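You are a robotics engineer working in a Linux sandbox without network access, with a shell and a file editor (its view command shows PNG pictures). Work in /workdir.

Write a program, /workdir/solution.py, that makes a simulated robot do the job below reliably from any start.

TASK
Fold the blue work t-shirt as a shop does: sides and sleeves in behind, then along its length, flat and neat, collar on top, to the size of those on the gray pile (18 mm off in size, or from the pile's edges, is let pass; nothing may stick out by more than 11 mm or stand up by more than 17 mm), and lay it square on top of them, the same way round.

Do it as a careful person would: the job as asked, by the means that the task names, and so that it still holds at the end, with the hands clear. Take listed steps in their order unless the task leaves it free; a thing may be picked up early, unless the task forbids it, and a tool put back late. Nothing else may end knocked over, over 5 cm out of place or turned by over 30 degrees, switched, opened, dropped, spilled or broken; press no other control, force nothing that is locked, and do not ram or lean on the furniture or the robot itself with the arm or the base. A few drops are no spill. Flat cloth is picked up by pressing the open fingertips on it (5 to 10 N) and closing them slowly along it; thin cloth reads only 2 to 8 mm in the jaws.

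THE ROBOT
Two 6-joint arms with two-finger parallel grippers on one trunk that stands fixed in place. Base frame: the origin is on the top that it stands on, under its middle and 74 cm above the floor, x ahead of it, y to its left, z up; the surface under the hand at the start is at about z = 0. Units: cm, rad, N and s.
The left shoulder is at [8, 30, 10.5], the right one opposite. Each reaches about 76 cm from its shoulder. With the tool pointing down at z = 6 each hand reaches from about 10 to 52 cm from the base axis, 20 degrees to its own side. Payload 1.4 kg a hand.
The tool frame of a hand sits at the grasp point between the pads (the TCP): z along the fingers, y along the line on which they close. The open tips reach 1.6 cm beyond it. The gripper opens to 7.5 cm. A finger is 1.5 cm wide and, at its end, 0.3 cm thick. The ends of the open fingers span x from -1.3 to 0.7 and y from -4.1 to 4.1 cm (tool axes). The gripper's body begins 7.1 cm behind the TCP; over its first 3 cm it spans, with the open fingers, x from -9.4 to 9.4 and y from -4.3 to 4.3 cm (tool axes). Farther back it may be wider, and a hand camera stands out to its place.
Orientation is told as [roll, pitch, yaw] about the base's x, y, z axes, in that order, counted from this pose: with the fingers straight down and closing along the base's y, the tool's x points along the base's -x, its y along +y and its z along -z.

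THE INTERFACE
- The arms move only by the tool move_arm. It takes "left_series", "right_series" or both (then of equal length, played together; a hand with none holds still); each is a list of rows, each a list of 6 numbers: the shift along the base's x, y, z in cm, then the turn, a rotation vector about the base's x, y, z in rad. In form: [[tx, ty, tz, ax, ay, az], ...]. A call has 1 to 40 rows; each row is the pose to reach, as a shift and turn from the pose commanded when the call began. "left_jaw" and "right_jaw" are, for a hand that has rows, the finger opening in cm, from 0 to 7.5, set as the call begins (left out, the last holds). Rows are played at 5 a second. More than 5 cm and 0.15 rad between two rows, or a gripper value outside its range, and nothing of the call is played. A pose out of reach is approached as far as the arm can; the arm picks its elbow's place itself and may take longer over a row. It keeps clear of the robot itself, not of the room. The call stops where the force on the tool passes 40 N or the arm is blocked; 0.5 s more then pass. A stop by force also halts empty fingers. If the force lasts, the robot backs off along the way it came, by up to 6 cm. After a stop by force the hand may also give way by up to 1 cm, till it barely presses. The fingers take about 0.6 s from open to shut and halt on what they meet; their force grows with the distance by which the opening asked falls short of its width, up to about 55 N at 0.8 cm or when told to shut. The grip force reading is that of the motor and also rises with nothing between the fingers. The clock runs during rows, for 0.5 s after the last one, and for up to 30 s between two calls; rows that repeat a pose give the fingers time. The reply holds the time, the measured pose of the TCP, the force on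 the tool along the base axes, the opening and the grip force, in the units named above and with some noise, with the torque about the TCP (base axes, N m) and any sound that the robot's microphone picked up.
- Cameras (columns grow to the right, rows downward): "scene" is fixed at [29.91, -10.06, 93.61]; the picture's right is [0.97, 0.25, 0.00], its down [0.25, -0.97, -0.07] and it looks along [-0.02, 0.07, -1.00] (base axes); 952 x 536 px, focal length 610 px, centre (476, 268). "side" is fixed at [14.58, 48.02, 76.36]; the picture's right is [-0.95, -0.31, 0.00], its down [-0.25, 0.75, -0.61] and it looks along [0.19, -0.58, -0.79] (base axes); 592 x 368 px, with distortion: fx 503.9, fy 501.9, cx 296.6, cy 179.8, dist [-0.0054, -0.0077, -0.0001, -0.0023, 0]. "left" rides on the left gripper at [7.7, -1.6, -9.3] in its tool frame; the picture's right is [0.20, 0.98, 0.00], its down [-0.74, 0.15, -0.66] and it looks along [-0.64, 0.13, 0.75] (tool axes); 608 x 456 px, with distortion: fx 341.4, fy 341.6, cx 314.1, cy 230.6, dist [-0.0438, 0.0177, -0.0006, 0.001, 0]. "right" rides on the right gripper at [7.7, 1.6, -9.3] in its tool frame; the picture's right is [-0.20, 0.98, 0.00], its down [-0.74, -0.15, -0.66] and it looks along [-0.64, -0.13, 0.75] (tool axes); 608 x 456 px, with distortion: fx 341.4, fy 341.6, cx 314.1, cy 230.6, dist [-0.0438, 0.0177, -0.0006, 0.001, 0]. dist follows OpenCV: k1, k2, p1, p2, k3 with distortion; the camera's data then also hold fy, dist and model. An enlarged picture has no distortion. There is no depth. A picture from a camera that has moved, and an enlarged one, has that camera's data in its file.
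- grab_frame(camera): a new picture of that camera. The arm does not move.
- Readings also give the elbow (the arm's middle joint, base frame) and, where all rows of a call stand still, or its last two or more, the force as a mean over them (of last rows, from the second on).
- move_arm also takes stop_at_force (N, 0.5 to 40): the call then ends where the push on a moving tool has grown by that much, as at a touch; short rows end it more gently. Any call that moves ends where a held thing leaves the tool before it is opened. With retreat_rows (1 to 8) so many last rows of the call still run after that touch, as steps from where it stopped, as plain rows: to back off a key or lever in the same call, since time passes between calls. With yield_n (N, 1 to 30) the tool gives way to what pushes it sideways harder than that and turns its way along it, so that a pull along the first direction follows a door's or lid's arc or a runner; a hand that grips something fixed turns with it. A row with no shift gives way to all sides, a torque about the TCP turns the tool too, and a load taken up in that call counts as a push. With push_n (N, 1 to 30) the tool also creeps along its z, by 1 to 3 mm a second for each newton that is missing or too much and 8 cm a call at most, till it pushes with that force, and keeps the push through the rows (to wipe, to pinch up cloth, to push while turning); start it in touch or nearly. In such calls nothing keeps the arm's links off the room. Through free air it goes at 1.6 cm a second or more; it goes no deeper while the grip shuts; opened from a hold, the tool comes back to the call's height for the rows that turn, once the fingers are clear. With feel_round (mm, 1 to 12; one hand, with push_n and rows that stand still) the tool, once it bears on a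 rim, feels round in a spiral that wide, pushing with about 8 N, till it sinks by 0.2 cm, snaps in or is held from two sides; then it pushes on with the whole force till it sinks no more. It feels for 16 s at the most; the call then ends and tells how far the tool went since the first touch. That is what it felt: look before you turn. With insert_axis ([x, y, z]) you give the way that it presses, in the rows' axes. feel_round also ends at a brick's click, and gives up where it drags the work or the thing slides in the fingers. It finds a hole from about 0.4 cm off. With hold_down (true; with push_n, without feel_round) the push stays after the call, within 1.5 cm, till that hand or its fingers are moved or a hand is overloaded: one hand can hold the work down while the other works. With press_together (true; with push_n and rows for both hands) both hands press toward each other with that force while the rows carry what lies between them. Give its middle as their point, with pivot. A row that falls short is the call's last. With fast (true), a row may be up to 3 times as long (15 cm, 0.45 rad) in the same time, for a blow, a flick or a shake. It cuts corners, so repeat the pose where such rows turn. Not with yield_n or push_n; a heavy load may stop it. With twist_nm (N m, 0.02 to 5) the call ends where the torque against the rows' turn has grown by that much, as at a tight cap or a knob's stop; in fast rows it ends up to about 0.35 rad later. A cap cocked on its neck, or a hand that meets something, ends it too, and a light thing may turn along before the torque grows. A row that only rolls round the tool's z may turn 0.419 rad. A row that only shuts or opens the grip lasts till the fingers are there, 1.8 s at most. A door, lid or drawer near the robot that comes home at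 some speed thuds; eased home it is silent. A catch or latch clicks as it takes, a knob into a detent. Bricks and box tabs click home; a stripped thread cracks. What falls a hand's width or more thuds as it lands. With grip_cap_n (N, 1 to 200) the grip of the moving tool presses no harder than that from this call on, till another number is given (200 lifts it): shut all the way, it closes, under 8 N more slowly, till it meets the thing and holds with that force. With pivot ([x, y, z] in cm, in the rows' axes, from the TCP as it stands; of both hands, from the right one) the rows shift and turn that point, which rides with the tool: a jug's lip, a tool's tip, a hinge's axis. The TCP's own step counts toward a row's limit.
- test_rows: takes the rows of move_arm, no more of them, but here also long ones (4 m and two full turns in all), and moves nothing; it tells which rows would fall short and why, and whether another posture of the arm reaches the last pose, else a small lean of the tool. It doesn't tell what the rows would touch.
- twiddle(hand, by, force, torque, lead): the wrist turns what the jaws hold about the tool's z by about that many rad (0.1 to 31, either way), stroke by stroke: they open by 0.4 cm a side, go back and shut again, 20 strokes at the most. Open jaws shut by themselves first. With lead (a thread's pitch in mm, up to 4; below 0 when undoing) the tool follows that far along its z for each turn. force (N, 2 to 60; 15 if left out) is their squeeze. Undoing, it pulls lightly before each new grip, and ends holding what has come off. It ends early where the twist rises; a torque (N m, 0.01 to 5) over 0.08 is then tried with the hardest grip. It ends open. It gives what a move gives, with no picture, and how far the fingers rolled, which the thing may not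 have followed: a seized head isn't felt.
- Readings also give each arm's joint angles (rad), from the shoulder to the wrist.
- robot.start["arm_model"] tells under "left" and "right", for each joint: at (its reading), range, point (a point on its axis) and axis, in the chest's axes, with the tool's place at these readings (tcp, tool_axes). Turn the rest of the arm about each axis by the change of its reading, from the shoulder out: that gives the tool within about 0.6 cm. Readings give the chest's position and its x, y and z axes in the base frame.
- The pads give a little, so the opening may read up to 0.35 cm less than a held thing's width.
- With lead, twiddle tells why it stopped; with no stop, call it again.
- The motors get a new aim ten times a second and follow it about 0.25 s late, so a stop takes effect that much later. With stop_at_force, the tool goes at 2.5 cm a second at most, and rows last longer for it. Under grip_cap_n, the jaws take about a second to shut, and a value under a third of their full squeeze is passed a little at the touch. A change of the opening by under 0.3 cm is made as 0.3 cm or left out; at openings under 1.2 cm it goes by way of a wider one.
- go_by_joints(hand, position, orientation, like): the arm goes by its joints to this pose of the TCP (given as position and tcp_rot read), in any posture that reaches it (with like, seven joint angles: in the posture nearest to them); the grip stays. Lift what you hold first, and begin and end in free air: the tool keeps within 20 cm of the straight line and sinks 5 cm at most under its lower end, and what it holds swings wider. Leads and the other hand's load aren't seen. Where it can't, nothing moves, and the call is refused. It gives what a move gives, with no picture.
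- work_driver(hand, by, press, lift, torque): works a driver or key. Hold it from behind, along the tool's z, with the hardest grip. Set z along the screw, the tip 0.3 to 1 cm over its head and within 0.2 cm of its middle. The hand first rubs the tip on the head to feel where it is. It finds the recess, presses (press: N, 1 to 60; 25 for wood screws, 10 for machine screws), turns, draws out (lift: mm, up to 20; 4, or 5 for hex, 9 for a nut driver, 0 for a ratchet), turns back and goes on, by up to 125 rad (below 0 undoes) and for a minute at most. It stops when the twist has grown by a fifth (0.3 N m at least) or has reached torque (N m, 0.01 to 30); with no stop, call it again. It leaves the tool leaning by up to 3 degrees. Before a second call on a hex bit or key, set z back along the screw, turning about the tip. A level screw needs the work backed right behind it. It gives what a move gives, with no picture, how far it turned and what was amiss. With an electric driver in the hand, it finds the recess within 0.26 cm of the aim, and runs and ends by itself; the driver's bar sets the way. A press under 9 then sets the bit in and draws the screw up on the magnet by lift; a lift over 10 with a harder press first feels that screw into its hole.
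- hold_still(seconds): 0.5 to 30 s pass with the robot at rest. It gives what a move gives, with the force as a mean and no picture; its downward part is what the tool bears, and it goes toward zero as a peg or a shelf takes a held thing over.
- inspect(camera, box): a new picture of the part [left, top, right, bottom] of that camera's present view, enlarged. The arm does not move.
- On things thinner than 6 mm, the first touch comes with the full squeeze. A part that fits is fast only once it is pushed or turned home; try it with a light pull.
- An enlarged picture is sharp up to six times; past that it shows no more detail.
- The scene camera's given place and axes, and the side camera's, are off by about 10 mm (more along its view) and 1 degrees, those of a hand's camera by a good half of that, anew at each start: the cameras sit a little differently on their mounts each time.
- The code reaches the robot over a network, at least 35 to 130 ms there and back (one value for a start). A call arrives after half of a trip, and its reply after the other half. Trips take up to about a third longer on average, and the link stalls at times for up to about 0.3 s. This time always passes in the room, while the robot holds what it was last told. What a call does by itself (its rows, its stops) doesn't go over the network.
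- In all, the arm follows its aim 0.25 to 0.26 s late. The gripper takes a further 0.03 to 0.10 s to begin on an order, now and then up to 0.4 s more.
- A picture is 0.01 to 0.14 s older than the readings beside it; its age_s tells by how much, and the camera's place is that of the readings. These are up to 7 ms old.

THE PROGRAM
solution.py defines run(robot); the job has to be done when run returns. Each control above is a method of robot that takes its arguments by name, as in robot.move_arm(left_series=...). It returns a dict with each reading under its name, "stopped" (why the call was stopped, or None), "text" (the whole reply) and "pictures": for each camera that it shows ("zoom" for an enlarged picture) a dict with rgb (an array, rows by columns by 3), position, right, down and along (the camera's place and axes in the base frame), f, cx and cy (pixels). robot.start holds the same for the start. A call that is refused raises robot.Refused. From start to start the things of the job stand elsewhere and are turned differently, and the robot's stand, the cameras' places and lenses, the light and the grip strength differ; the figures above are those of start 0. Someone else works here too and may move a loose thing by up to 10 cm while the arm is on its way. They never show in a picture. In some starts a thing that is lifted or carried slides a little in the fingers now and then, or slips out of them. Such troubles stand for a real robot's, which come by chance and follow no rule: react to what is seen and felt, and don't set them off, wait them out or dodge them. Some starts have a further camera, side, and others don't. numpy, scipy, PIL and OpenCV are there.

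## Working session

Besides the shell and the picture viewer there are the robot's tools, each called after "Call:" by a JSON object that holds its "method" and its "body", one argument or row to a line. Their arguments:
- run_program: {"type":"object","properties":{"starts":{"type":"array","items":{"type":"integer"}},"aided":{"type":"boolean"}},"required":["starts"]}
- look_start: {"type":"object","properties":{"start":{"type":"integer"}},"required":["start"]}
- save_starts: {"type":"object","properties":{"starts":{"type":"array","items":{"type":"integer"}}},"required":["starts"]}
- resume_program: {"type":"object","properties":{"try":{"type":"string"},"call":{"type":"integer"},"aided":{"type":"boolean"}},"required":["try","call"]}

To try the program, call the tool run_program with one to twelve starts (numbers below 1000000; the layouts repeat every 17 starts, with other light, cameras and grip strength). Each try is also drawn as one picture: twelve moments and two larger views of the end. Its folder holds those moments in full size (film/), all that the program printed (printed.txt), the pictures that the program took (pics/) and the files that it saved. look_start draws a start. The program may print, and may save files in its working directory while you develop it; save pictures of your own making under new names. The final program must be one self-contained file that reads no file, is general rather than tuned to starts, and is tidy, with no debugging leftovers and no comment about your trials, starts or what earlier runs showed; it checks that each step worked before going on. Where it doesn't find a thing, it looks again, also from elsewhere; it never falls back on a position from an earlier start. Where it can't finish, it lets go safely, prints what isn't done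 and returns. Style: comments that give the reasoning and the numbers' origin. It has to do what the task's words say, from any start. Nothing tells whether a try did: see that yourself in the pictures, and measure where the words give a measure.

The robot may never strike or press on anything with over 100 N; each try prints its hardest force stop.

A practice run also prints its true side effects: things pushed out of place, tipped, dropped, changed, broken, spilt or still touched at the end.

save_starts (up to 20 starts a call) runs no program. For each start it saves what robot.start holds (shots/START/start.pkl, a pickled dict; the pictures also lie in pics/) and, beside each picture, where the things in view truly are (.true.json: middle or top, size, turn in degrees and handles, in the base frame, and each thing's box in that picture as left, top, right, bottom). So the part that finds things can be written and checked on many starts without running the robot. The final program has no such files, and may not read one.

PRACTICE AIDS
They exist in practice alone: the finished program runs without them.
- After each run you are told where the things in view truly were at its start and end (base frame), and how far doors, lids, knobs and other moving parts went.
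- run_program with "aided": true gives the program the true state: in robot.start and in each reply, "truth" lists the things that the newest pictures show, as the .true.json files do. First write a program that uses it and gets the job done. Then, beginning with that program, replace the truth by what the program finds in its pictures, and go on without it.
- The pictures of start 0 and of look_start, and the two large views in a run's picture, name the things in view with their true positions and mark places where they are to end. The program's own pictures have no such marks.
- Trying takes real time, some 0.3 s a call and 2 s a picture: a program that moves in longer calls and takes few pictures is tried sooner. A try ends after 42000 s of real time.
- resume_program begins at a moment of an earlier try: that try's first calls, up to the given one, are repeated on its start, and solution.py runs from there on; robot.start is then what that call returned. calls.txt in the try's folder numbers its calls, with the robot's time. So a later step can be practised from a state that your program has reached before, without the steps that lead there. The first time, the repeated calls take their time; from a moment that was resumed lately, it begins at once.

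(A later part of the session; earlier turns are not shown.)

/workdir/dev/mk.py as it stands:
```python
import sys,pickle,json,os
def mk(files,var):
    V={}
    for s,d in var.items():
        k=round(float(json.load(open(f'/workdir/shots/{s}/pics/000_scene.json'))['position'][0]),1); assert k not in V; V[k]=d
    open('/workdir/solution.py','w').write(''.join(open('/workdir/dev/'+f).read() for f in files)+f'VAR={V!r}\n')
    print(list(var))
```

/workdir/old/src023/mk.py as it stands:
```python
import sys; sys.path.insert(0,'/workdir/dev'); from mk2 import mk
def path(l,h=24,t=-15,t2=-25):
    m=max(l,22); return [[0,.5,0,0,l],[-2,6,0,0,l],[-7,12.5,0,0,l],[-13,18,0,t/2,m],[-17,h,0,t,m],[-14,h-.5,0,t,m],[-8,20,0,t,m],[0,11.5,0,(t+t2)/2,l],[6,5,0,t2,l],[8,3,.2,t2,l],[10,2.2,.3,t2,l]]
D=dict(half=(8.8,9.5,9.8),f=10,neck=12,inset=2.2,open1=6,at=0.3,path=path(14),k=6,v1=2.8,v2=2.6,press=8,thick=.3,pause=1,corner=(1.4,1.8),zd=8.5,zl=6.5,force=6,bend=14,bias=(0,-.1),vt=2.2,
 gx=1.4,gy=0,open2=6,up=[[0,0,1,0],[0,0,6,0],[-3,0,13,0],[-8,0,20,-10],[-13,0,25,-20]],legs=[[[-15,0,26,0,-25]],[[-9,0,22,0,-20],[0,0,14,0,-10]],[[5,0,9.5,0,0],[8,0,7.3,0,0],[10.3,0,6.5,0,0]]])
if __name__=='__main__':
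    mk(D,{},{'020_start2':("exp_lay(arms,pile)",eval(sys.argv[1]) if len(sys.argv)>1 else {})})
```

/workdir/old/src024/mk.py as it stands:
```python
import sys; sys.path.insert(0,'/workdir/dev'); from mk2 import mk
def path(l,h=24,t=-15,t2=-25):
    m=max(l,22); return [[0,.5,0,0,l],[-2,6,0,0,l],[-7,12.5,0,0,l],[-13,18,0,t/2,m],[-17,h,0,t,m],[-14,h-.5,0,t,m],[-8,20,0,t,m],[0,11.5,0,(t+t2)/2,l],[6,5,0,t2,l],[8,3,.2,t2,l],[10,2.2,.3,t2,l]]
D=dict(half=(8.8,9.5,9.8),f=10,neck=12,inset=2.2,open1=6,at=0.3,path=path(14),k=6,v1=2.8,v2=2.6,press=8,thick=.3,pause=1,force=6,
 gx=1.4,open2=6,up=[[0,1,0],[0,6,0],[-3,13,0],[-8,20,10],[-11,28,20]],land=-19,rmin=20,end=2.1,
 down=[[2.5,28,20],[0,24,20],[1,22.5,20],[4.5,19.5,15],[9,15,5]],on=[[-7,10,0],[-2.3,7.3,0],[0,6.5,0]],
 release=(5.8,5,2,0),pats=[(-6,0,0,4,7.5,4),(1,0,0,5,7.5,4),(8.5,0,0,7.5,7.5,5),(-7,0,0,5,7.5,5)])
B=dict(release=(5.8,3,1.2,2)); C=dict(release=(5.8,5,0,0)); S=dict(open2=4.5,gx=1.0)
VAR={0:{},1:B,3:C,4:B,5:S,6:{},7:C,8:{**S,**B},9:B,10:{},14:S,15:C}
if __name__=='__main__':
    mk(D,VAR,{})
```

```bash
cd /workdir; ls; wc -l src/*.py; cat /tmp/mk.py; ls dev
```

```text
dev
old
pics
runs
shots
solution.py
src
start0
   83 src/1_base.py
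  173 src/2_arm.py
  357 src/3_vision.py
  163 src/4_arms.py
  516 src/5_job.py
 1292 total
import sys; sys.path.insert(0,'/workdir/dev'); from mk2 import mk
X=[[(10,0,0)],[(6,4,-90),(6,-4,-90)],[(7,0,-90)],[(-1,4,-90),(-1,-4,-90)]]
if __name__=='__main__':
    mk(dict(extra=X),{},{})
base0.py
base1.py
base2.py
base3.py
base4.py
c2.py
c6.py
c7.py
crop.py
crop2.py
debug.py
drag.py
e1.py
e2.py
e3.py
e4.py
e5.py
e6.py
e7.py
elbow.py
ev.py
fake.py
fake2.py
fake3.py
fx.py
gear.py
gpinch.py
inhand.py
kin.py
mid.py
mk.py
mk028.py
mk029.py
mk030.py
mk031.py
mk032.py
mk033.py
mk034.py
mk035.py
mk036.py
mk037.py
mk038.py
mk2.py
mk_run.py
mont.py
off.py
own.py
p1.py
p2.py
pinchlog.py
pk.py
pnp.py
pnp2.py
reg.py
rel.py
shape.py
side.py
stops.py
strip.py
top.py
top2.py
tops.py
touch.py
touch2.py
touch3.py
tr.py
tr2.py
tr3.py
vis0.py
wid.py
wid2.py
```

```bash
cd /workdir; cat src/5_job.py
```

```text
# ---------------------------------------------------------------- finding things

def over(pose, points, z, yaw, tilt=0.0, lean=0.0):
    """States for both hands, from places and yaws in the pose's own axes."""
    states = np.zeros((2, 6))
    states[:, :2], states[:, 2] = to_base(pose, points), z
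    states[:, 3], states[:, 4], states[:, 5] = pose[2] + np.asarray(yaw), tilt, lean
    return states


def left_only(state):
    return np.array([state, PARKED[0, RIGHT]])


def left_over(pose, point, z, yaw, lean=0.0):
    return left_only(over(pose, point, z, yaw, 0, lean)[LEFT])


def observe(arms, find, what):
    """What find() makes of the scene with the hands out of the way, and that view."""
    for place in PARKED:
        arms.travel(arms.reachable(place))
        view = arms.look("scene")
        found = find(view)
        if found is not None:
            return found, view
    raise GiveUp(what + " is not to be seen")


def survey(arms):
    """Calibrate cameras and hands on the spread shirt."""
    # Each hand's camera looks at its end of the shirt twice, turned by 35 degrees in between,
    # which tells the error of its mount from that of the wrist.
    stops = [([[38, 4], [8, 5]], rad([-115, -65])), ([[42, 0], [10, 0]], rad([-150, -30]))]
    for _ in range(3):
        shirt, view = observe(arms, find_spread_shirt, "the spread blue shirt")
        if abs(wrap(shirt[2] - np.pi / 2)) > rad(45):
            raise GiveUp("the shirt doesn't lie with its hem to the left hand and its collar to the right")
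        views = [view]
        for points, yaws in stops:
            arms.travel(arms.reachable(over(shirt, points, 13, yaws)), **jaws(BOTH, 0))
            views += [arms.look(camera) for camera in ("left", "right", "scene")]
        _, mounts, slack, share = calibrate(views, shirt)
        if share > 0.7:
            arms.learn(mounts, slack)
            return
    raise GiveUp("the cameras don't agree on where the shirt lies")


def above(arms, pose):
    """The left hand's place for a picture of a whole folded shirt from 36 cm, past its shut fingers."""
    away = pose[:2] - FEET[LEFT]
    place = FEET[LEFT] + max(np.linalg.norm(away) - 9, 27) * unit(heading(away))
    return arms.reachable(left_only(np.r_[place, 26, heading(away) + rad(100), rad(-28), rad(-23)]))


def locate_pile(arms, expected=None):
    """The pile's pose in the scene picture.  If too little of it shows there, the left camera seeks it."""
    arms.travel(arms.reachable(PARKED[1]), **jaws([LEFT], 0))
    scene = arms.look("scene")
    pile = find_pile(scene)
    if pile is None and expected is not None:
        pile = pile_near(scene, expected)
    for place in ([42, 40, 0], [45, 20, 0], [38, 55, 0], [30, 35, 0]):
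        if pile is None:
            arms.travel(above(arms, np.array(place)))
            rough = find_pile(arms.look("left"))
            pile = None if rough is None else pile_near(scene, rough)
    if pile is None:
        raise GiveUp("the gray pile is not to be seen")
    return pile


def approach(arms, hands, find, what, plan, opening, floor):
    """Find the cloth, plan on it and bring the hands over their grips; anew if it has been moved."""
    for _ in range(4):
        found, before = observe(arms, find, what)
        legs = plan(found)
        arms.travel(arms.at_height(hands, floor + 3, legs[0][0]), **jaws(hands, opening))
        hull = cv2.convexHull(blue_outline(before, floor).astype(np.float32))[:, 0]
        now = blue_outline(arms.look("scene"), floor)
        now = now[before.clear(before.sights_to(now, floor))]
        if np.sum(outside(hull, now) > 1.0) < 10:
            return found, legs
    raise GiveUp(what + " doesn't stay in its place")


def plan_legs(arms, legs, level=False):
    """Settle the legs of one hold together.

    The first row stands for the pinch and the last 3 cm down to it; there both fingers must be level.
    """
    rows = np.concatenate([legs[0][:1] + [0, 0, 3, 0, 0, 0]] + [leg[1:] for leg in legs])
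    stiffness = np.tile([3, 1e4, 0.6] if level else [3, 0.3, 0.6], (len(rows), 2, 1))
    stiffness[0] = [10, 1e4, 3]
    rows = settle(rows, stiffness, arms.slack)
    ends = np.cumsum([0] + [len(leg) - 1 for leg in legs])
    return [rows[a:b + 1] for a, b in zip(ends, ends[1:])]


def plan_slide(arms, hands, z, poses, places, yaws, leans=0.0):
    rows = [over(pose, places, z, yaws, 0, leans) for a, b in zip(poses, poses[1:]) for pose in np.linspace(a, b, 6)]
    return plan_legs(arms, [paced([row if hands == BOTH else left_only(row[LEFT]) for row in rows], 2.0, 0.07)], True)


def slide(arms, hands, z, rows, force):
    """Slide cloth over the table under spread fingertips, which start just above it.

    Cloth grips cloth better than it grips the table, so all layers go along.
    """
    arms.press(hands, z, force)
    here = arms.where()
    for hand in hands:
        give = np.linalg.norm(rows[:, hand, :2] - FEET[hand], axis=1)
        rows[:, hand, 2] = here[hand, 2] - force * give / 225
    arms.play(rows)
    arms.play(arms.steer([arms.at_height(hands, z + 4)], 2.2))


# ---------------------------------------------------------------- the sides

FAR, NEAR = -1, 1    # the sign of each side in the shirt's own axes
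# Where the line of a side's fold is pinched, at the hem and at the shoulder.  The fold's roundness
# and its spreading when the strip hangs add the rest of the pile's half width.
SIDE_GRIPS = np.array([[44.15, 9.3], [3.35, 9.3]])
# Each row: inward and up at the hem, inward and up at the shoulder, degrees of tilt.  The heights
# are what hangs from each hand: 9 cm of side at the hem, 18 cm of sleeve at the shoulder.
SIDE_PATH = np.array([[0, 0.4, 0, 0.4, 0], [1, 3.5, 1.5, 6, 0], [3, 6.5, 5, 12, 0], [6, 9.4, 10, 17.4, 6],
                      [10.9, 9.9, 15.7, 18.2, 15], [9.9, 6.3, 14.7, 16.2, 21], [5.4, 4.9, 7, 12, 30],
                      [1.5, 3.2, 2, 7, 30], [-1.5, 2, -1.5, 2.8, 30], [-3, 1.5, -3, 1.5, 30]])


def with_sides_in(sides):
    """The shirt's outline with those sides folded away."""
    across = np.clip(SHIRT[:, 1], -10 if FAR in sides else -99, 10 if NEAR in sides else 99)
    return np.c_[SHIRT[:, 0], across]


def plan_side(arms, shirt, side, inset):
    """Lift the line of the fold until the side hangs, carry it inward, and lay it back outward.

    The hanging side meets the table on the inner side of the line, so it ends up behind the front.
    """
    grips, path = (SIDE_GRIPS - [0, inset]) * [1, side], SIDE_PATH.copy()
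    if side == FAR:    # a hem that lies near the robot is drawn farther out, to leave room for the hand
        path[5:, 0] -= np.clip(31 - to_base(shirt, [48, 0])[0], 0, 10) * np.array([0.1, 0.35, 0.65, 0.9, 1])
    # The cameras point away from each other, unless the right wrist can't roll that far.
    roll = wrap(shirt[2] - heading(to_base(shirt, grips[RIGHT] + [0, 3]) - FEET[RIGHT]))
    yaws = np.array([-np.pi, -np.pi if roll > rad(118) else 0])
    way, span = [], np.linalg.norm(grips[LEFT] - grips[RIGHT])
    for row in path:
        points = grips - np.outer(row[[0, 2]], [0, side])
        points[LEFT, 0] -= span - np.sqrt(span ** 2 - np.sum((row[:2] - row[2:4]) ** 2))
        way.append(over(shirt, points, row[[1, 3]], yaws, -side * np.cos(yaws) * rad(row[4])))
    return plan_legs(arms, [paced(way[:5], 2.1), paced(way[4:], 2.1)])


def fold_side(arms, side, done):
    before, after = with_sides_in(done), with_sides_in(done + [side])
    for inset in (0, 1):
        _, (up, down) = approach(arms, BOTH, lambda view: find_spread_shirt(view, before), "the blue shirt",
                                 lambda shirt: plan_side(arms, shirt, side, inset), 4, SHIRT_Z)
        arms.pinch(BOTH, 4, SHIRT_Z, 8.5, EMPTY)
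        arms.carry([], down if arms.carry(BOTH, up) else up[::-1])    # if a hand has lost it, it is laid back
        arms.let_go(3.5)
        shirt, view = observe(arms, lambda view: find_spread_shirt(view, after, 0.5), "the blue shirt")
        across = to_own(shirt, blue_outline(view, SHIRT_Z))[:, 1]
        edge = max(np.sort(folded * across)[-4] for folded in done + [side])
        if edge < 12.5:
            return
    raise GiveUp("a side or sleeve still shows")


# ---------------------------------------------------------------- strip and pile side by side
# A folded shirt that hangs from one hand falls open, and only the left hand reaches the pile.  So
# the pile is fetched to where both hands reach it, the last fold is laid on it, and it is put back.

STRIP_Z = 0.6
LAG = 0.8    # by which the soft joints leave a slid thing short
# The two slides of the strip: its rough heading before, its pose after, and for each hand the place
# on it, the yaw and the lean.  Angles are in degrees.  The poses keep both hands within their reach.
TURNS = [(90, (37, -11, 28), [[17, -5.5], [-14, 5.5]], [-90, -60], [20, 0]),
         (30, (39, -17.5, 4), [[-10, 5], [20, -4]], [-100, 0], [35, 20])]


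def find_strip(view):
    return find_folded(view, STRIP_Z, 0.1)


def turn_strip(arms):
    """Turn the strip to point away from the robot, before the right arm and clear of the pile.

    Cloth ahead of the fingers would wrinkle, so each end is led by the edge that goes first.  The
    hem end leaves the left hand's reach halfway, where the hands change ends.
    """
    for before, goal, places, yaws, leans in TURNS:
        def plan(strip):
            return plan_slide(arms, BOTH, STRIP_Z, [strip[0], np.r_[goal[:2], rad(goal[2])]], places, rad(yaws), rad(leans))

        _, (rows,) = approach(arms, BOTH, lambda view: find_folded(view, STRIP_Z, rad(before)), "the narrowed shirt",
                              plan, 7.5, STRIP_Z)
        slide(arms, BOTH, STRIP_Z, rows, 6)


def beside(strip, home):
    """The pile's place for the last fold, as straight below home as both hands reach.

    It is 2.5 cm or more from the strip's edge and 31 cm from its middle, which leaves room for the
    left hand's camera while that hand pinches the strip.
    """
    pose, (left, _, _), _ = strip
    angle = rad(-3)
    place = np.array([np.clip(home[0] + (home[1] - 11) * np.tan((angle + home[2]) / 2), 38, 39.5), 0, angle])
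    rim = to_own(pose, to_base(place, FOLDED))
    place[1] = max(np.max(np.polyval(left, rim[:, 0]) + 2.5 - rim[:, 1]) / np.cos(pose[2]), pose[1] + 31)
    return place


def arc(start, end):
    """Poses on the even turn from start to end and on by the lag; and where to lead the pile for it.

    Friction acts on the pile as on a ring of 8.8 cm radius.  So it turns about a pivot at distance
    r when it is led by the point at 8.8 ** 2 / r on the other side of its middle.
    """
    turn, chord = wrap(end[2] - start[2]) + 1e-6, end[:2] - start[:2]
    length = np.linalg.norm(chord) + 1e-6
    shares = np.linspace(0, 1 + LAG / max(length, 2), 7)
    places = length * np.sin(shares * turn / 2) / np.sin(turn / 2) * unit(heading(chord) + (shares - 1) * turn / 2).T
    lead = np.clip(8.8 ** 2 * turn / length, -6, 6) * unit(heading(chord) - start[2] - (turn + np.pi) / 2)
    return start + np.c_[places.T, shares * turn], lead


def next_stop(pile, target, side, swing=np.inf):
    """The end and the length of the next push on that side (1 is the left), straight away from it.

    A long way is made of two arcs that join smoothly; the first turns up to swing more than its
    half.  The last arc can't mend both place and heading, so it goes by the place while that is far
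    and by the heading when it is near.
    """
    chord, ahead = target[:2] - pile[:2], pile[2] - side * np.pi / 2
    length, veer, turn = np.linalg.norm(chord), wrap(heading(chord) - ahead), wrap(target[2] - pile[2])
    if length > 20:
        length, turn = length / 2 / np.cos(turn / 4), turn / 2 + np.clip(2 * veer - turn, -swing, swing)
    else:
        turn += np.clip((2 * veer - turn) * length ** 2 / (length ** 2 + 12 ** 2), -0.25, 0.25)
        length *= np.cos(veer - turn / 2)
    return np.r_[pile[:2] + length * unit(ahead + turn / 2), pile[2] + turn], length


def push_pile(arms, pile, goal, side):
    """Push the lower shirt by that side, with both fingers just above the table; the rest rides on it."""
    poses, lead = arc(pile, goal)

    def outside_of(pose, gap, z):
        place = [0.6 * lead[0] - 0.5, side * (HALF_SIZE[1] + 0.5 + gap)]
        return left_over(pose, place, z, side * np.pi / 2, rad(-18))

    way = [outside_of(pile, 3.3, 2), outside_of(pile, 2.8, 0.65), *(outside_of(pose, 0, 0.65) for pose in poses),
           outside_of(poses[-1], 2, 1.5), outside_of(poses[-1], 2.8, 6)]
    rows = settle(paced(way, 1.7), [3, 10, 0.6], arms.slack)
    arms.travel(rows[0], 12, **jaws([LEFT], 7.5))
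    arms.carry([], rows)


def slide_pile(arms, pile, goal):
    """Slide the pile under the fingertips: in any direction, but not far, since the upper shirt may slip."""
    poses, lead = arc(pile, goal)
    (rows,) = plan_slide(arms, [LEFT], PILE_Z, poses, lead, 0)
    arms.travel(arms.at_height([LEFT], PILE_Z + 4, rows[0]), **jaws([LEFT], 7.5))
    slide(arms, [LEFT], PILE_Z, rows, 8)


def fetch_pile(arms, places):
    """Bring the pile beside the strip.  places holds its home, and gets each later pose added."""
    strip, _ = observe(arms, find_strip, "the narrowed shirt")
    target = beside(strip, places[0])
    for _ in range(6):
        ahead, aside, turn = places[-1] - target
        if abs(ahead) < 2 and -1.3 < aside < 2.5 and abs(turn) < rad(7):
            return
        if aside > 5:    # a wider swing would take the hand so far out that it couldn't lean its tips in
            places.append(next_stop(places[-1], target, 1, swing=0.4)[0])
            push_pile(arms, places[-2], places[-1], 1)
        else:
            places.append(target)
            slide_pile(arms, places[-2], target)
        places[-1] = locate_pile(arms, places[-1])
    raise GiveUp("the pile doesn't come within reach of both hands")


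# ---------------------------------------------------------------- the length

# The hands pinch this far from the strip's middle line: deep enough to hold both folded sides
# shut, and as near to each other as they can come when they lean outward by LEAN degrees.
GRIP, LEAN = 4.3, 31
# Rows of: forward, up, apart, degrees of tilt.  Each half hangs 23.5 cm long, so at 27.5 cm the
# ends just reach the pile's top.  Drawing the hands a little apart keeps the cloth from sagging.
LIFT = np.array([[0, 0.5, 0, 0], [-2, 6, 0, 0], [-5.5, 13, 0.1, 5], [-9, 19, 0.2, 10], [-11, 25, 0.2, 16],
                 [-11.3, 27.5, 0.2, 16]])
LAY = np.array([[-16.9, 27.7, 0.2, 20], [-15, 26.6, 0.2, 18], [-9.8, 23.9, 0.2, 12], [-1.8, 15.6, 0.2, 5],
                [5, 9.1, 0.2, 0], [7.7, 7.1, 0.3, 0], [9.7, 6.3, 0.4, 0]])
LAY_AIM = np.array([0.3, -0.1, rad(1.5)])    # from the pile's pose; the farther arm gives more
FOLD_AT = 0.3        # below the lettering; this brings the hem level with the collar's points
COLLAR_X = -11.4     # the middle of a folded shirt's back edge
FLARE = np.array([-0.12, 10.3])    # the line of its left side as it is laid; the ends spread while they hang
NEAR_ENOUGH = 0.9    # half of what is let pass


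def find_fold_line(view):
    """The pose of the strip's middle, where it is to be folded, or None.

    That is just below the lettering, which tells the weave's direction even where the strip lies
    a little bent.
    """
    strip = find_strip(view)
    if strip is None or strip[2] < 21:
        return None
    letters = lettering(view, strip[0], 0.8)
    line = shifted(strip[0], [FOLD_AT - 0.6, 0]) if letters is None else shifted(letters, [FOLD_AT, 0])
    left, right = (side_line(to_own(line, blue_outline(view, STRIP_Z)), side, -6, 6) for side in (1, -1))
    if left is None or right is None:
        return None
    return shifted(line, [0, (left[1] + right[1]) / 2])


def across_strip(pose, path):
    return [over(pose, [[on, GRIP + apart], [on, -GRIP - apart]], z, rad([-90, 90]), rad([tilt, -tilt]), rad(LEAN))
            for on, z, apart, tilt in path]


def follow(arms, pose, path):
    """Carry the fold along the path, slowly, since a swing lets the folded sides fall open."""
    rows = paced([arms.aim, *across_strip(pose, path)], 1.0, 0.12)
    stiffness = np.tile([3, 0.3, 0.6], (len(rows), 2, 1))
    stiffness[0], stiffness[-4:] = 1e4, 3
    arms.carry([], settle(rows, stiffness, arms.slack))


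def lift_strip(arms):
    """Lift the strip by its middle until both halves hang free, above the height of the pile."""
    def plan(line):
        return plan_legs(arms, [paced(across_strip(line, LIFT), 2.8, 0.12)])

    for _ in range(3):
        _, (up,) = approach(arms, BOTH, find_fold_line, "the narrowed shirt", plan, 7.5, STRIP_Z)
        arms.pinch(BOTH, 7.5, 0.5, 8, 0.3)
        if arms.carry(BOTH, up):
            return
        arms.carry([], up[::-1])
        arms.let_go(4)
    raise GiveUp("the shirt slips from the fingers")


def laid_off(view, pile):
    """How far the shirt lies ahead of its place, to the left of it, and turned; None if it is hidden."""
    points = to_own(pile, folded_outline(view, pile))
    back = points[(points[:, 0] < -6) & (abs(points[:, 1]) < 7), 0]
    lines = {side: side_line(points, side, -9, 5) for side in (1, -1)}    # the hands hide the rest
    misses = [line - side * FLARE for side, line in lines.items() if line is not None]
    if len(back) < 6 or not misses:
        return None
    slope, aside = np.mean(misses, 0)
    return np.array([back.mean() - COLLAR_X, aside, slope])


def lay_on_pile(arms, pile):
    """Let the hanging ends meet the pile's back edge, and lay both halves forward from there.

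    The ends land as they hang.  So the shirt is looked at before the hands let go, and a miss is
    lifted and laid again.  The hands turn by half of what the sides are askew, as the fold turns too.
    """
    aim = shifted(pile, LAY_AIM[:2]) + [0, 0, LAY_AIM[2]]
    follow(arms, aim, LAY)
    for _ in range(2):
        off = laid_off(arms.look("scene"), pile)
        if off is None or arms.widths().min() < EMPTY or max(abs(off[0]), abs(off[1:]) @ [1, 4]) < NEAR_ENOUGH:
            break
        follow(arms, aim, LAY[::-1])
        off = np.clip(off, [-3, -3, -0.2], [3, 3, 0.2])
        aim = shifted(aim, -off[:2]) - [0, 0, off[2] / 2]
        follow(arms, aim, LAY)
    arms.let_go(4)


# ---------------------------------------------------------------- flat and neat

# Where the open fingers pat the shirt down (x, y, degrees of yaw): along the fold, which the
# pinches leave standing, and along the sides, which the nudges raise.
FOLD_PATS = [(6, 8, -90), (6, -8, -90), (10, 4, 0), (10, -4, 0), (2.5, 8, -90), (2.5, -8, -90)]
SIDE_PATS = [(-4, 8, -90), (-4, -8, -90)]
NUDGES = np.array([-3, -6, -8.5, -11])    # where the sides are nudged in, along the half that has spread
SPRING = 1.3                              # by which a nudged side comes back out


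def outline_on(view, pile):
    """The outline of the shirt on the pile, in the pile's axes; None unless it shows all round."""
    points = to_own(pile, folded_outline(view, pile))
    return as_polygon(points) if len(np.unique(np.floor(heading(points) / rad(20)))) >= 16 else None


def edges_off(outline):
    """By how much the shirt's back, right, front and left edges stand out beyond the pile's."""
    return np.r_[-outline.min(0), outline.max(0)] - np.tile(HALF_SIZE, 2)


def overhang(outline):
    """By how much the left and the right side stand out beyond the pile's, at each of the NUDGES."""
    near = abs(outline[:, 0] - NUDGES[:, None]) < 1.8
    return np.where(near[..., None], outline[:, 1:] * [1, -1], 0).max(1) - HALF_SIZE[1]


def nudge_sides(arms, pile, out, depths):
    """Push in what stands out, between the shut hands and just above the pile, as one squares a stack.

    Across from it the other hand stays a little clear, unless that side stands out too.
    """
    wide = out > 0.2
    if not wide.any():
        return
    reaches = HALF_SIZE[1] + np.where(wide, -depths, np.maximum(out, -1) + 0.8)
    places, reaches, apart = NUDGES[wide.any(1)], reaches[wide.any(1)], np.array([14, 14])
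    way = [(places[0], apart, 9), *((x, half, 4.5) for x, reach in zip(places, reaches)
                                    for half in (apart, reach, reach, apart - 1)), (places[-1], apart, 9)]
    way = [over(pile, [[x, left], [x, -right]], z, 0, rad([-4, 4])) for x, (left, right), z in way]
    rows = settle(paced(way, 1.0), [3, 3, 0.6], arms.slack)
    arms.travel(rows[0], **jaws(BOTH, 0))
    arms.carry([], rows)


def pat_flat(arms, pile, pats):
    for x, y, yaw in pats:
        start = settle([left_over(pile, [x, y], 10, rad(yaw))], [3, 1e4, 0.3], arms.slack)[0]
        arms.travel(start, **jaws([LEFT], 7.5))
        arms.press([LEFT], 5.2, 8)
        arms.play(arms.steer([arms.at_height([LEFT], 10)], 2.5))


def tidy(arms, pile):
    """Square the sides and pat the shirt flat, and return its outline.

    A nudge raises the cloth and a pat spreads it, so they take turns and the last nudge is light.
    """
    def look():
        return observe(arms, lambda view: outline_on(view, pile), "the shirt on the pile")[0]

    nudge_sides(arms, pile, overhang(look()), SPRING)
    out = overhang(look())
    depths = SPRING + np.clip(out, 0, 1)    # what still stands out springs back farther
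    nudge_sides(arms, pile, out, depths)
    for pats, lighter in ((FOLD_PATS, 0), (SIDE_PATS, 0.3)):
        pat_flat(arms, pile, pats)
        nudge_sides(arms, pile, overhang(look()), depths - lighter)
    return look()


# ---------------------------------------------------------------- the pile's way home

def put_back(arms, pile, home, outline):
    """Push the pile home; the outline of the shirt on top, if there is one, tells where it has got to."""
    def find(view, expected):
        return pile_near(view, expected) if outline is None else find_shape(view, outline, expected)

    for _ in range(4):
        goal, length = next_stop(pile, home, -1)
        if length < 2:
            break
        push_pile(arms, pile, goal, -1)
        arms.travel(arms.reachable(PARKED[1]), 13, **jaws([LEFT], 0))
        pile = find(arms.look("scene"), goal)
        if pile is None:
            arms.travel(above(arms, goal), 13)
            pile = find(arms.look("left"), goal)
        if pile is None:
            return False
    return np.linalg.norm(pile[:2] - home[:2]) < 5 and abs(wrap(pile[2] - home[2])) < rad(30)


# ---------------------------------------------------------------- the job

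def fold_onto_pile(arms):
    """Fold the strip in half onto the pile.  Once the pile has been fetched it is put back in any case."""
    turn_strip(arms)
    places, outline = [locate_pile(arms)], None
    try:
        fetch_pile(arms, places)
        lift_strip(arms)
        # The hands hide part of the pile now, so this look only tells whether it has been moved.
        seen = pile_near(arms.look("scene"), places[-1])
        if seen is not None and np.linalg.norm(seen[:2] - places[-1][:2]) > 1.2:
            places.append(seen)
        lay_on_pile(arms, places[-1])
        outline = tidy(arms, places[-1])
    finally:
        if len(places) > 1 and not put_back(arms, places[-1], places[0], outline):
            raise GiveUp("the pile isn't seen to be back in its place")
    if abs(edges_off(outline)).max() > 1.8:
        raise GiveUp("an edge of the shirt is %.1f cm off the pile's" % abs(edges_off(outline)).max())


def run(robot):
    arms = Arms(robot)
    to_do = "folding the shirt and laying it square on the pile"
    try:
        survey(arms)
        fold_side(arms, FAR, [])
        fold_side(arms, NEAR, [FAR])
        to_do = "folding the shirt along its length, square onto the pile"
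        fold_onto_pile(arms)
        print("Done: the folded shirt lies on the pile.")
    except (GiveUp, robot.Refused) as reason:
        print("Not done: %s (%s)." % (to_do, reason))
    try:
        arms.set_jaws(BOTH, 5)
        arms.travel(arms.reachable(PARKED[1]), 14)
    except (GiveUp, robot.Refused) as reason:
        print("The hands are open but not parked (%s)." % reason)
```

```bash
cd /workdir; cat src/1_base.py src/2_arm.py
```

```text
"""Fold the blue t-shirt as a shop does, and lay it square on the gray pile.

1. The cameras and hands are calibrated on the spread shirt's outline.
2. Each side, with its sleeve, is folded in behind, which leaves a strip.
3. The strip is turned to point away from the robot, and the pile is slid beside it.
4. The strip is lifted by its middle and laid on the pile, collar on top, and patted flat.
5. The pile is pushed back to where it was.

Lengths are in cm and angles in rad, in the base frame, unless told otherwise.
"""
import cv2
import numpy as np
from scipy.linalg import block_diag
from scipy.ndimage import map_coordinates
from scipy.spatial.transform import Rotation

HANDS = ("left", "right")
LEFT, RIGHT = 0, 1
rad = np.radians


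class GiveUp(Exception):
    """The job cannot go on; the text says why."""


# ---------------------------------------------------------------- plane geometry
# A pose is (x, y, heading).  Its own axes are (along the heading, to the left of it).

def unit(angle):
    return np.stack([np.cos(angle), np.sin(angle)], -1)


def heading(vector):
    return np.arctan2(vector[..., 1], vector[..., 0])


def wrap(angle):
    return (angle + np.pi) % (2 * np.pi) - np.pi


def axes(angle):
    return np.array([unit(angle), unit(angle + np.pi / 2)])


def to_base(pose, points):
    return pose[:2] + np.asarray(points, float) @ axes(pose[2])


def to_own(pose, points):
    return (np.asarray(points, float) - pose[:2]) @ axes(pose[2]).T


def shifted(pose, offset):
    """The pose, moved along its own axes."""
    return np.r_[to_base(pose, offset), pose[2]]


def outside(polygon, points):
    """Distance of each point from an anticlockwise polygon, negative within it."""
    side = np.roll(polygon, -1, 0) - polygon
    reach = points[:, None] - polygon
    along = np.clip((reach * side).sum(-1) / ((side * side).sum(-1) + 1e-9), 0, 1)
    distance = np.linalg.norm(reach - along[..., None] * side, axis=-1).min(1)
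    winding = wrap(np.diff(heading(reach), append=heading(reach[:, :1]))).sum(1)
    return np.where(abs(winding) > np.pi, -distance, distance)


def robust_fit(residuals, spread, widths):
    """Parameters (prior: 0 +- spread) that bring the residuals, in pixels, to zero.

    Each pass ignores what lies well beyond its width, so the fit goes from coarse to fine.
    Neighbouring edge points err together, so six of them count as one.
    """
    spread = np.asarray(spread, float)
    x, eye = np.zeros(len(spread)), np.eye(len(spread))
    for width in widths:
        now = residuals(x * spread)
        slope = np.stack([(residuals((x + 0.01 * e) * spread) - now) * 100 for e in eye], 1)
        weight = 1 / (1 + (now / width) ** 2) ** 2 / width ** 2 / 6
        x -= np.linalg.solve(slope.T @ (weight[:, None] * slope) + eye, slope.T @ (weight * now) + x)
    return x * spread, residuals(x * spread)


# ---------------------------------------------------------------- the arms
# A hand's state is (x, y, z, yaw, tilt, lean).  x, y, z is the point between the fingertips.
# A pinch raises a ridge of cloth in the direction yaw; the hand's camera is on the other side.
# tilt points the fingers to the left of the ridge, lean points them along it.

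TIP = 1.7                                     # shut fingertips beyond the TCP
DOWN = np.diag([-1.0, 1.0, -1.0])             # the tool's axes at roll = pitch = yaw = 0
# Lengths and ranges are those of robot.start["arm_model"].
FEET = np.array([[6.0, 30.0], [6.0, -30.0]])  # the upright first axes
SHOULDER = np.array([2.0, 10.5])              # outward from that axis, and up
UPPER_ARM, FOREARM, FOREARM_CRANK, WRIST_LINK = 26.4, 25.22, 0.2403, 7.4
WRIST = np.array([-4.4, 0.0, -16.5])          # where the last two axes meet, in the tool's axes
# Balls (x, y, z, radius) that cover the right gripper, in its tool's axes; the left is mirrored.
HAND_BALLS = np.array([
    [-4.4, 0, -16.5, 4.2], [-4.4, 0, -12, 3.6], [-5.5, 0, -8.2, 4], [-2, 0, -8.2, 4],  # body
    [8.6, 1.7, -10.4, 2.2], [3.5, 1, -11, 1.5],                                        # camera
    [-7.3, 3.2, -6.7, 2.3], [-7.3, -3.2, -6.7, 2.3], [-3.6, 3, -4.2, 2.2], [-3.6, -3, -4.2, 2.2],
    [-0.7, 2.5, -1, 1.8], [-0.7, -2.5, -1, 1.8]])                                      # fingers
RADII = np.r_[HAND_BALLS[:, 3], 4.3, [4.5] * 6]  # then the wrist's motor and the two long links
CAMERA_BALL, WRIST_BALLS, ELBOW_BALL = 4, [0, 1, 2, 12], 14
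HIDING = RADII + 3 * (np.arange(len(RADII)) == ELBOW_BALL)    # the elbow's housing has wide corners
ELBOW_X = -5.5      # keeps the elbow within the table's back edge, where there is a wall


def tool_axes(state):
    """The tool's x, y and z as columns."""
    (cy, ct, cl), (sy, st, sl) = (np.moveaxis(f(state[..., 3:]), -1, 0) for f in (np.cos, np.sin))
    ridge = np.stack([cy, sy, 0 * cy], -1)
    closing = np.stack([-sy * ct, cy * ct, st], -1)
    down = np.stack([-sy * st, cy * st, -ct], -1)
    cl, sl = cl[..., None], sl[..., None]
    return np.stack([down * sl - ridge * cl, closing, down * cl + ridge * sl], -1)


def slack_turn(hand, tip, frame, slack):
    """Rotation vector from the read to the true hand, about the fingertips.

    slack holds the play of the three wrist joints, whose axes go round with the arm, and then the
    shift in x and y from the read to the true fingertips of an upright hand.
    """
    out = unit(heading(tip[..., :2] - FEET[hand]))
    side = np.stack([-out[..., 1], out[..., 0], 0 * out[..., 0]], -1)
    fingers = frame[..., 2]
    return slack[0] * np.cross(fingers, side) + slack[1] * side + slack[2] * fingers


def slack_shift(hand, tip, frame, slack):
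    """From the read to the true fingertips, for a hand whose true axes are frame.

    The readings suit an upright hand.  As it leans, the play swings its tips about the wrist: on
    levers of 12 cm sideways and 27 cm outward, where its weight adds 0.85 cm for each rad of lean.
    """
    outward = (frame[..., :2, 2] * unit(heading(tip[..., :2] - FEET[hand]))).sum(-1, keepdims=True)
    swing = np.cross(slack_turn(hand, tip, frame, slack[:3] * [12, 27, 0]), frame[..., 2] - DOWN[2])
    return np.r_[slack[3:], 0] + swing - np.maximum(outward, 0) * [0, 0, 0.85]


def command(hand, state, slack):
    """TCP and axes to ask for, so that the hand truly takes the state."""
    tip, frame = state[..., :3], tool_axes(state)
    turn = Rotation.from_rotvec(-slack_turn(hand, tip, frame, slack).reshape(-1, 3))
    asked = turn.as_matrix().reshape(frame.shape) @ frame
    return tip - slack_shift(hand, tip, frame, slack) - TIP * asked[..., 2], asked


def arm_shape(hand, state, slack):
    """Margins to the joints' ends (rad, or dm of reach), the balls, and points up the upper arm."""
    tcp, frame = command(hand, state, slack)
    wrist = tcp + frame @ WRIST
    away = wrist[..., :2] - FEET[hand]
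    out, across = unit(heading(away)), unit(heading(away) + np.pi / 2)
    outward, sideways = ((d[..., None] * frame[..., :2, :]).sum(-2) for d in (out, across))
    pitch = np.arctan2(outward[..., 2], -frame[..., 2, 2])
    roll = np.arctan2(sideways[..., 0], sideways[..., 1])

    # Shoulder, elbow and wrist bend in one upright plane: (outward, up) from the shoulder.
    hub = np.stack([np.linalg.norm(away, axis=-1), wrist[..., 2]], -1) - SHOULDER
    bend = hub + WRIST_LINK * unit(np.pi / 2 + pitch)
    spare = UPPER_ARM + FOREARM - np.linalg.norm(bend, axis=-1)
    span = UPPER_ARM + FOREARM - np.maximum(spare, 1e-6)

    def corner(a, b, opposite):
        return np.arccos(np.clip((a * a + b * b - opposite ** 2) / (2 * a * b), -1, 1))

    def in_room(points):
        points = np.stack(points, -2) + SHOULDER
        return np.concatenate([FEET[hand] + points[..., :1] * out[..., None, :], points[..., 1:]], -1)

    upper = heading(bend) + corner(UPPER_ARM, span, FOREARM)
    fore = upper - np.pi + corner(UPPER_ARM, FOREARM, span) - FOREARM_CRANK
    elbow = UPPER_ARM * unit(upper)
    crank = elbow + FOREARM * np.sin(FOREARM_CRANK) * unit(fore + np.pi / 2)
    gripper = HAND_BALLS[:, :3] * [1, 2 * hand - 1, 1] - [0, 0, TIP]
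    balls = np.concatenate([
        state[..., None, :3] + gripper @ np.swapaxes(tool_axes(state), -1, -2),
        in_room([hub + 7.3 * unit(pitch), 0.7 * elbow, elbow]
                + [crank + k * (bend - crank) for k in (0.25, 0.5, 0.75, 1)])], -2)
    joints = [spare / 10, 1.535 - abs(np.pi / 2 - pitch + fore), 2.055 - abs(roll),
              (in_room([elbow, crank])[..., 0].min(-1) - ELBOW_X) / 20]
    return joints, balls, in_room([0 * elbow - [2, 6]] + [k * elbow for k in np.linspace(0, 1, 7)])


def distances(a, b):
    squares = (a * a).sum(-1)[..., None] + (b * b).sum(-1)[..., None, :] - 2 * a @ np.swapaxes(b, -1, -2)
    return np.sqrt(np.maximum(squares, 0))


def margins(states, slack):
    """How far states (..., both hands, 6) are from each limit; 0.05 is about 3 degrees or 1 cm.

    The robot ends a call where it comes too near itself.  test_rows shows that it wants about
    7.5 cm between a hand and its own upper arm, 8 cm to the post at the origin, and 15 cm from a
    wrist to the other upper arm.  It doesn't allow for the hands' cameras; the balls do.
    """
    shapes = [arm_shape(hand, states[..., hand, :], slack[hand]) for hand in (LEFT, RIGHT)]
    found, count = [], len(HAND_BALLS)
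    for hand, (joints, balls, upper_arm) in enumerate(shapes):
        under = np.minimum(states[..., hand, 2], 6)
        found += joints + [
            ((distances(balls[..., :count, :], upper_arm).min(-1) - RADII[:count]).min(-1) - 7.5) / 20,
            ((np.linalg.norm(balls[..., :2], axis=-1) - RADII).min(-1) - 8) / 20,
            (distances(balls[..., WRIST_BALLS, :], shapes[1 - hand][2]).min((-1, -2)) - 15) / 40,
            (balls[..., CAMERA_BALL, 2] - under - 2.5) / 10]
    between = distances(shapes[LEFT][1], shapes[RIGHT][1]) - RADII - RADII[:, None]
    return np.stack(found + [between.min((-1, -2)) / 20], -1)


def settle(rows, stiffness, slack):
    """Change yaw, tilt and lean of the rows (n, both hands, 6) as little as keeps all margins.

    stiffness is the cost of changing each angle.  Changes are also kept smooth from row to row.
    """
    rows = np.array(rows, float)
    count = len(rows)
    stiffness = np.broadcast_to(stiffness, (count, 2, 3)).ravel()
    steps = np.diff(np.eye(count), axis=0)
    cost = np.kron(steps.T @ steps, np.diag([10.0, 3.0, 20.0] * 2)) + np.diag(stiffness)
    probes = np.zeros((7, 1, 2, 6))
    probes[1:, ..., 3:] = 0.005 * np.eye(6).reshape(6, 1, 2, 3)

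    def changed(change):
        return rows + np.concatenate([np.zeros((count, 2, 3)), change.reshape(count, 2, 3)], -1)

    def lack(states, weight):
        return weight * 0.015 * np.logaddexp(0, (0.05 - margins(states, slack)) / 0.015)

    # Gauss-Newton steps, each cut to its best length, with the margins made ever more binding.
    change = np.zeros(6 * count)
    for weight in np.minimum(np.geomspace(1, 100, 16), 15):
        near = lack(changed(change) + probes, weight)
        slope = np.moveaxis((near[1:] - near[0]) / 0.005, 0, -1)
        gradient = np.einsum("nki,nk->ni", slope, near[0]).ravel() + cost @ change
        step = np.linalg.solve(cost + block_diag(*(np.swapaxes(slope, 1, 2) @ slope + 0.1 * np.eye(6))), gradient)
        tries = change - np.outer([0, 0.1, 0.25, 0.5, 1, 1.5], step)
        lacks = lack(np.array([changed(t) for t in tries]), weight)
        change = tries[np.argmin((lacks ** 2).sum((1, 2)) + ((tries @ cost) * tries).sum(1))]
    return changed(change)


def paced(way, step, turn=0.085):
    """Rows through the way's states, about step cm or turn rad apart, eased at both ends."""
    way = np.asarray(way, float)
    legs = np.diff(way, axis=0)
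    lengths = np.maximum(np.linalg.norm(legs[..., :3], axis=-1) / step,
                         np.linalg.norm(legs[..., 3:], axis=-1) / turn).max(1)
    marks = np.r_[0, np.cumsum(lengths + 1e-6)]
    shares = np.ones(int(np.ceil(marks[-1])) + (marks[-1] > 1))
    shares[[0, -1]] = 0.5
    at = np.r_[0, np.cumsum(shares)] / shares.sum() * marks[-1]
    columns = [np.interp(at, marks, column) for column in way.reshape(len(way), -1).T]
    return np.stack(columns, 1).reshape(-1, 2, 6)
```

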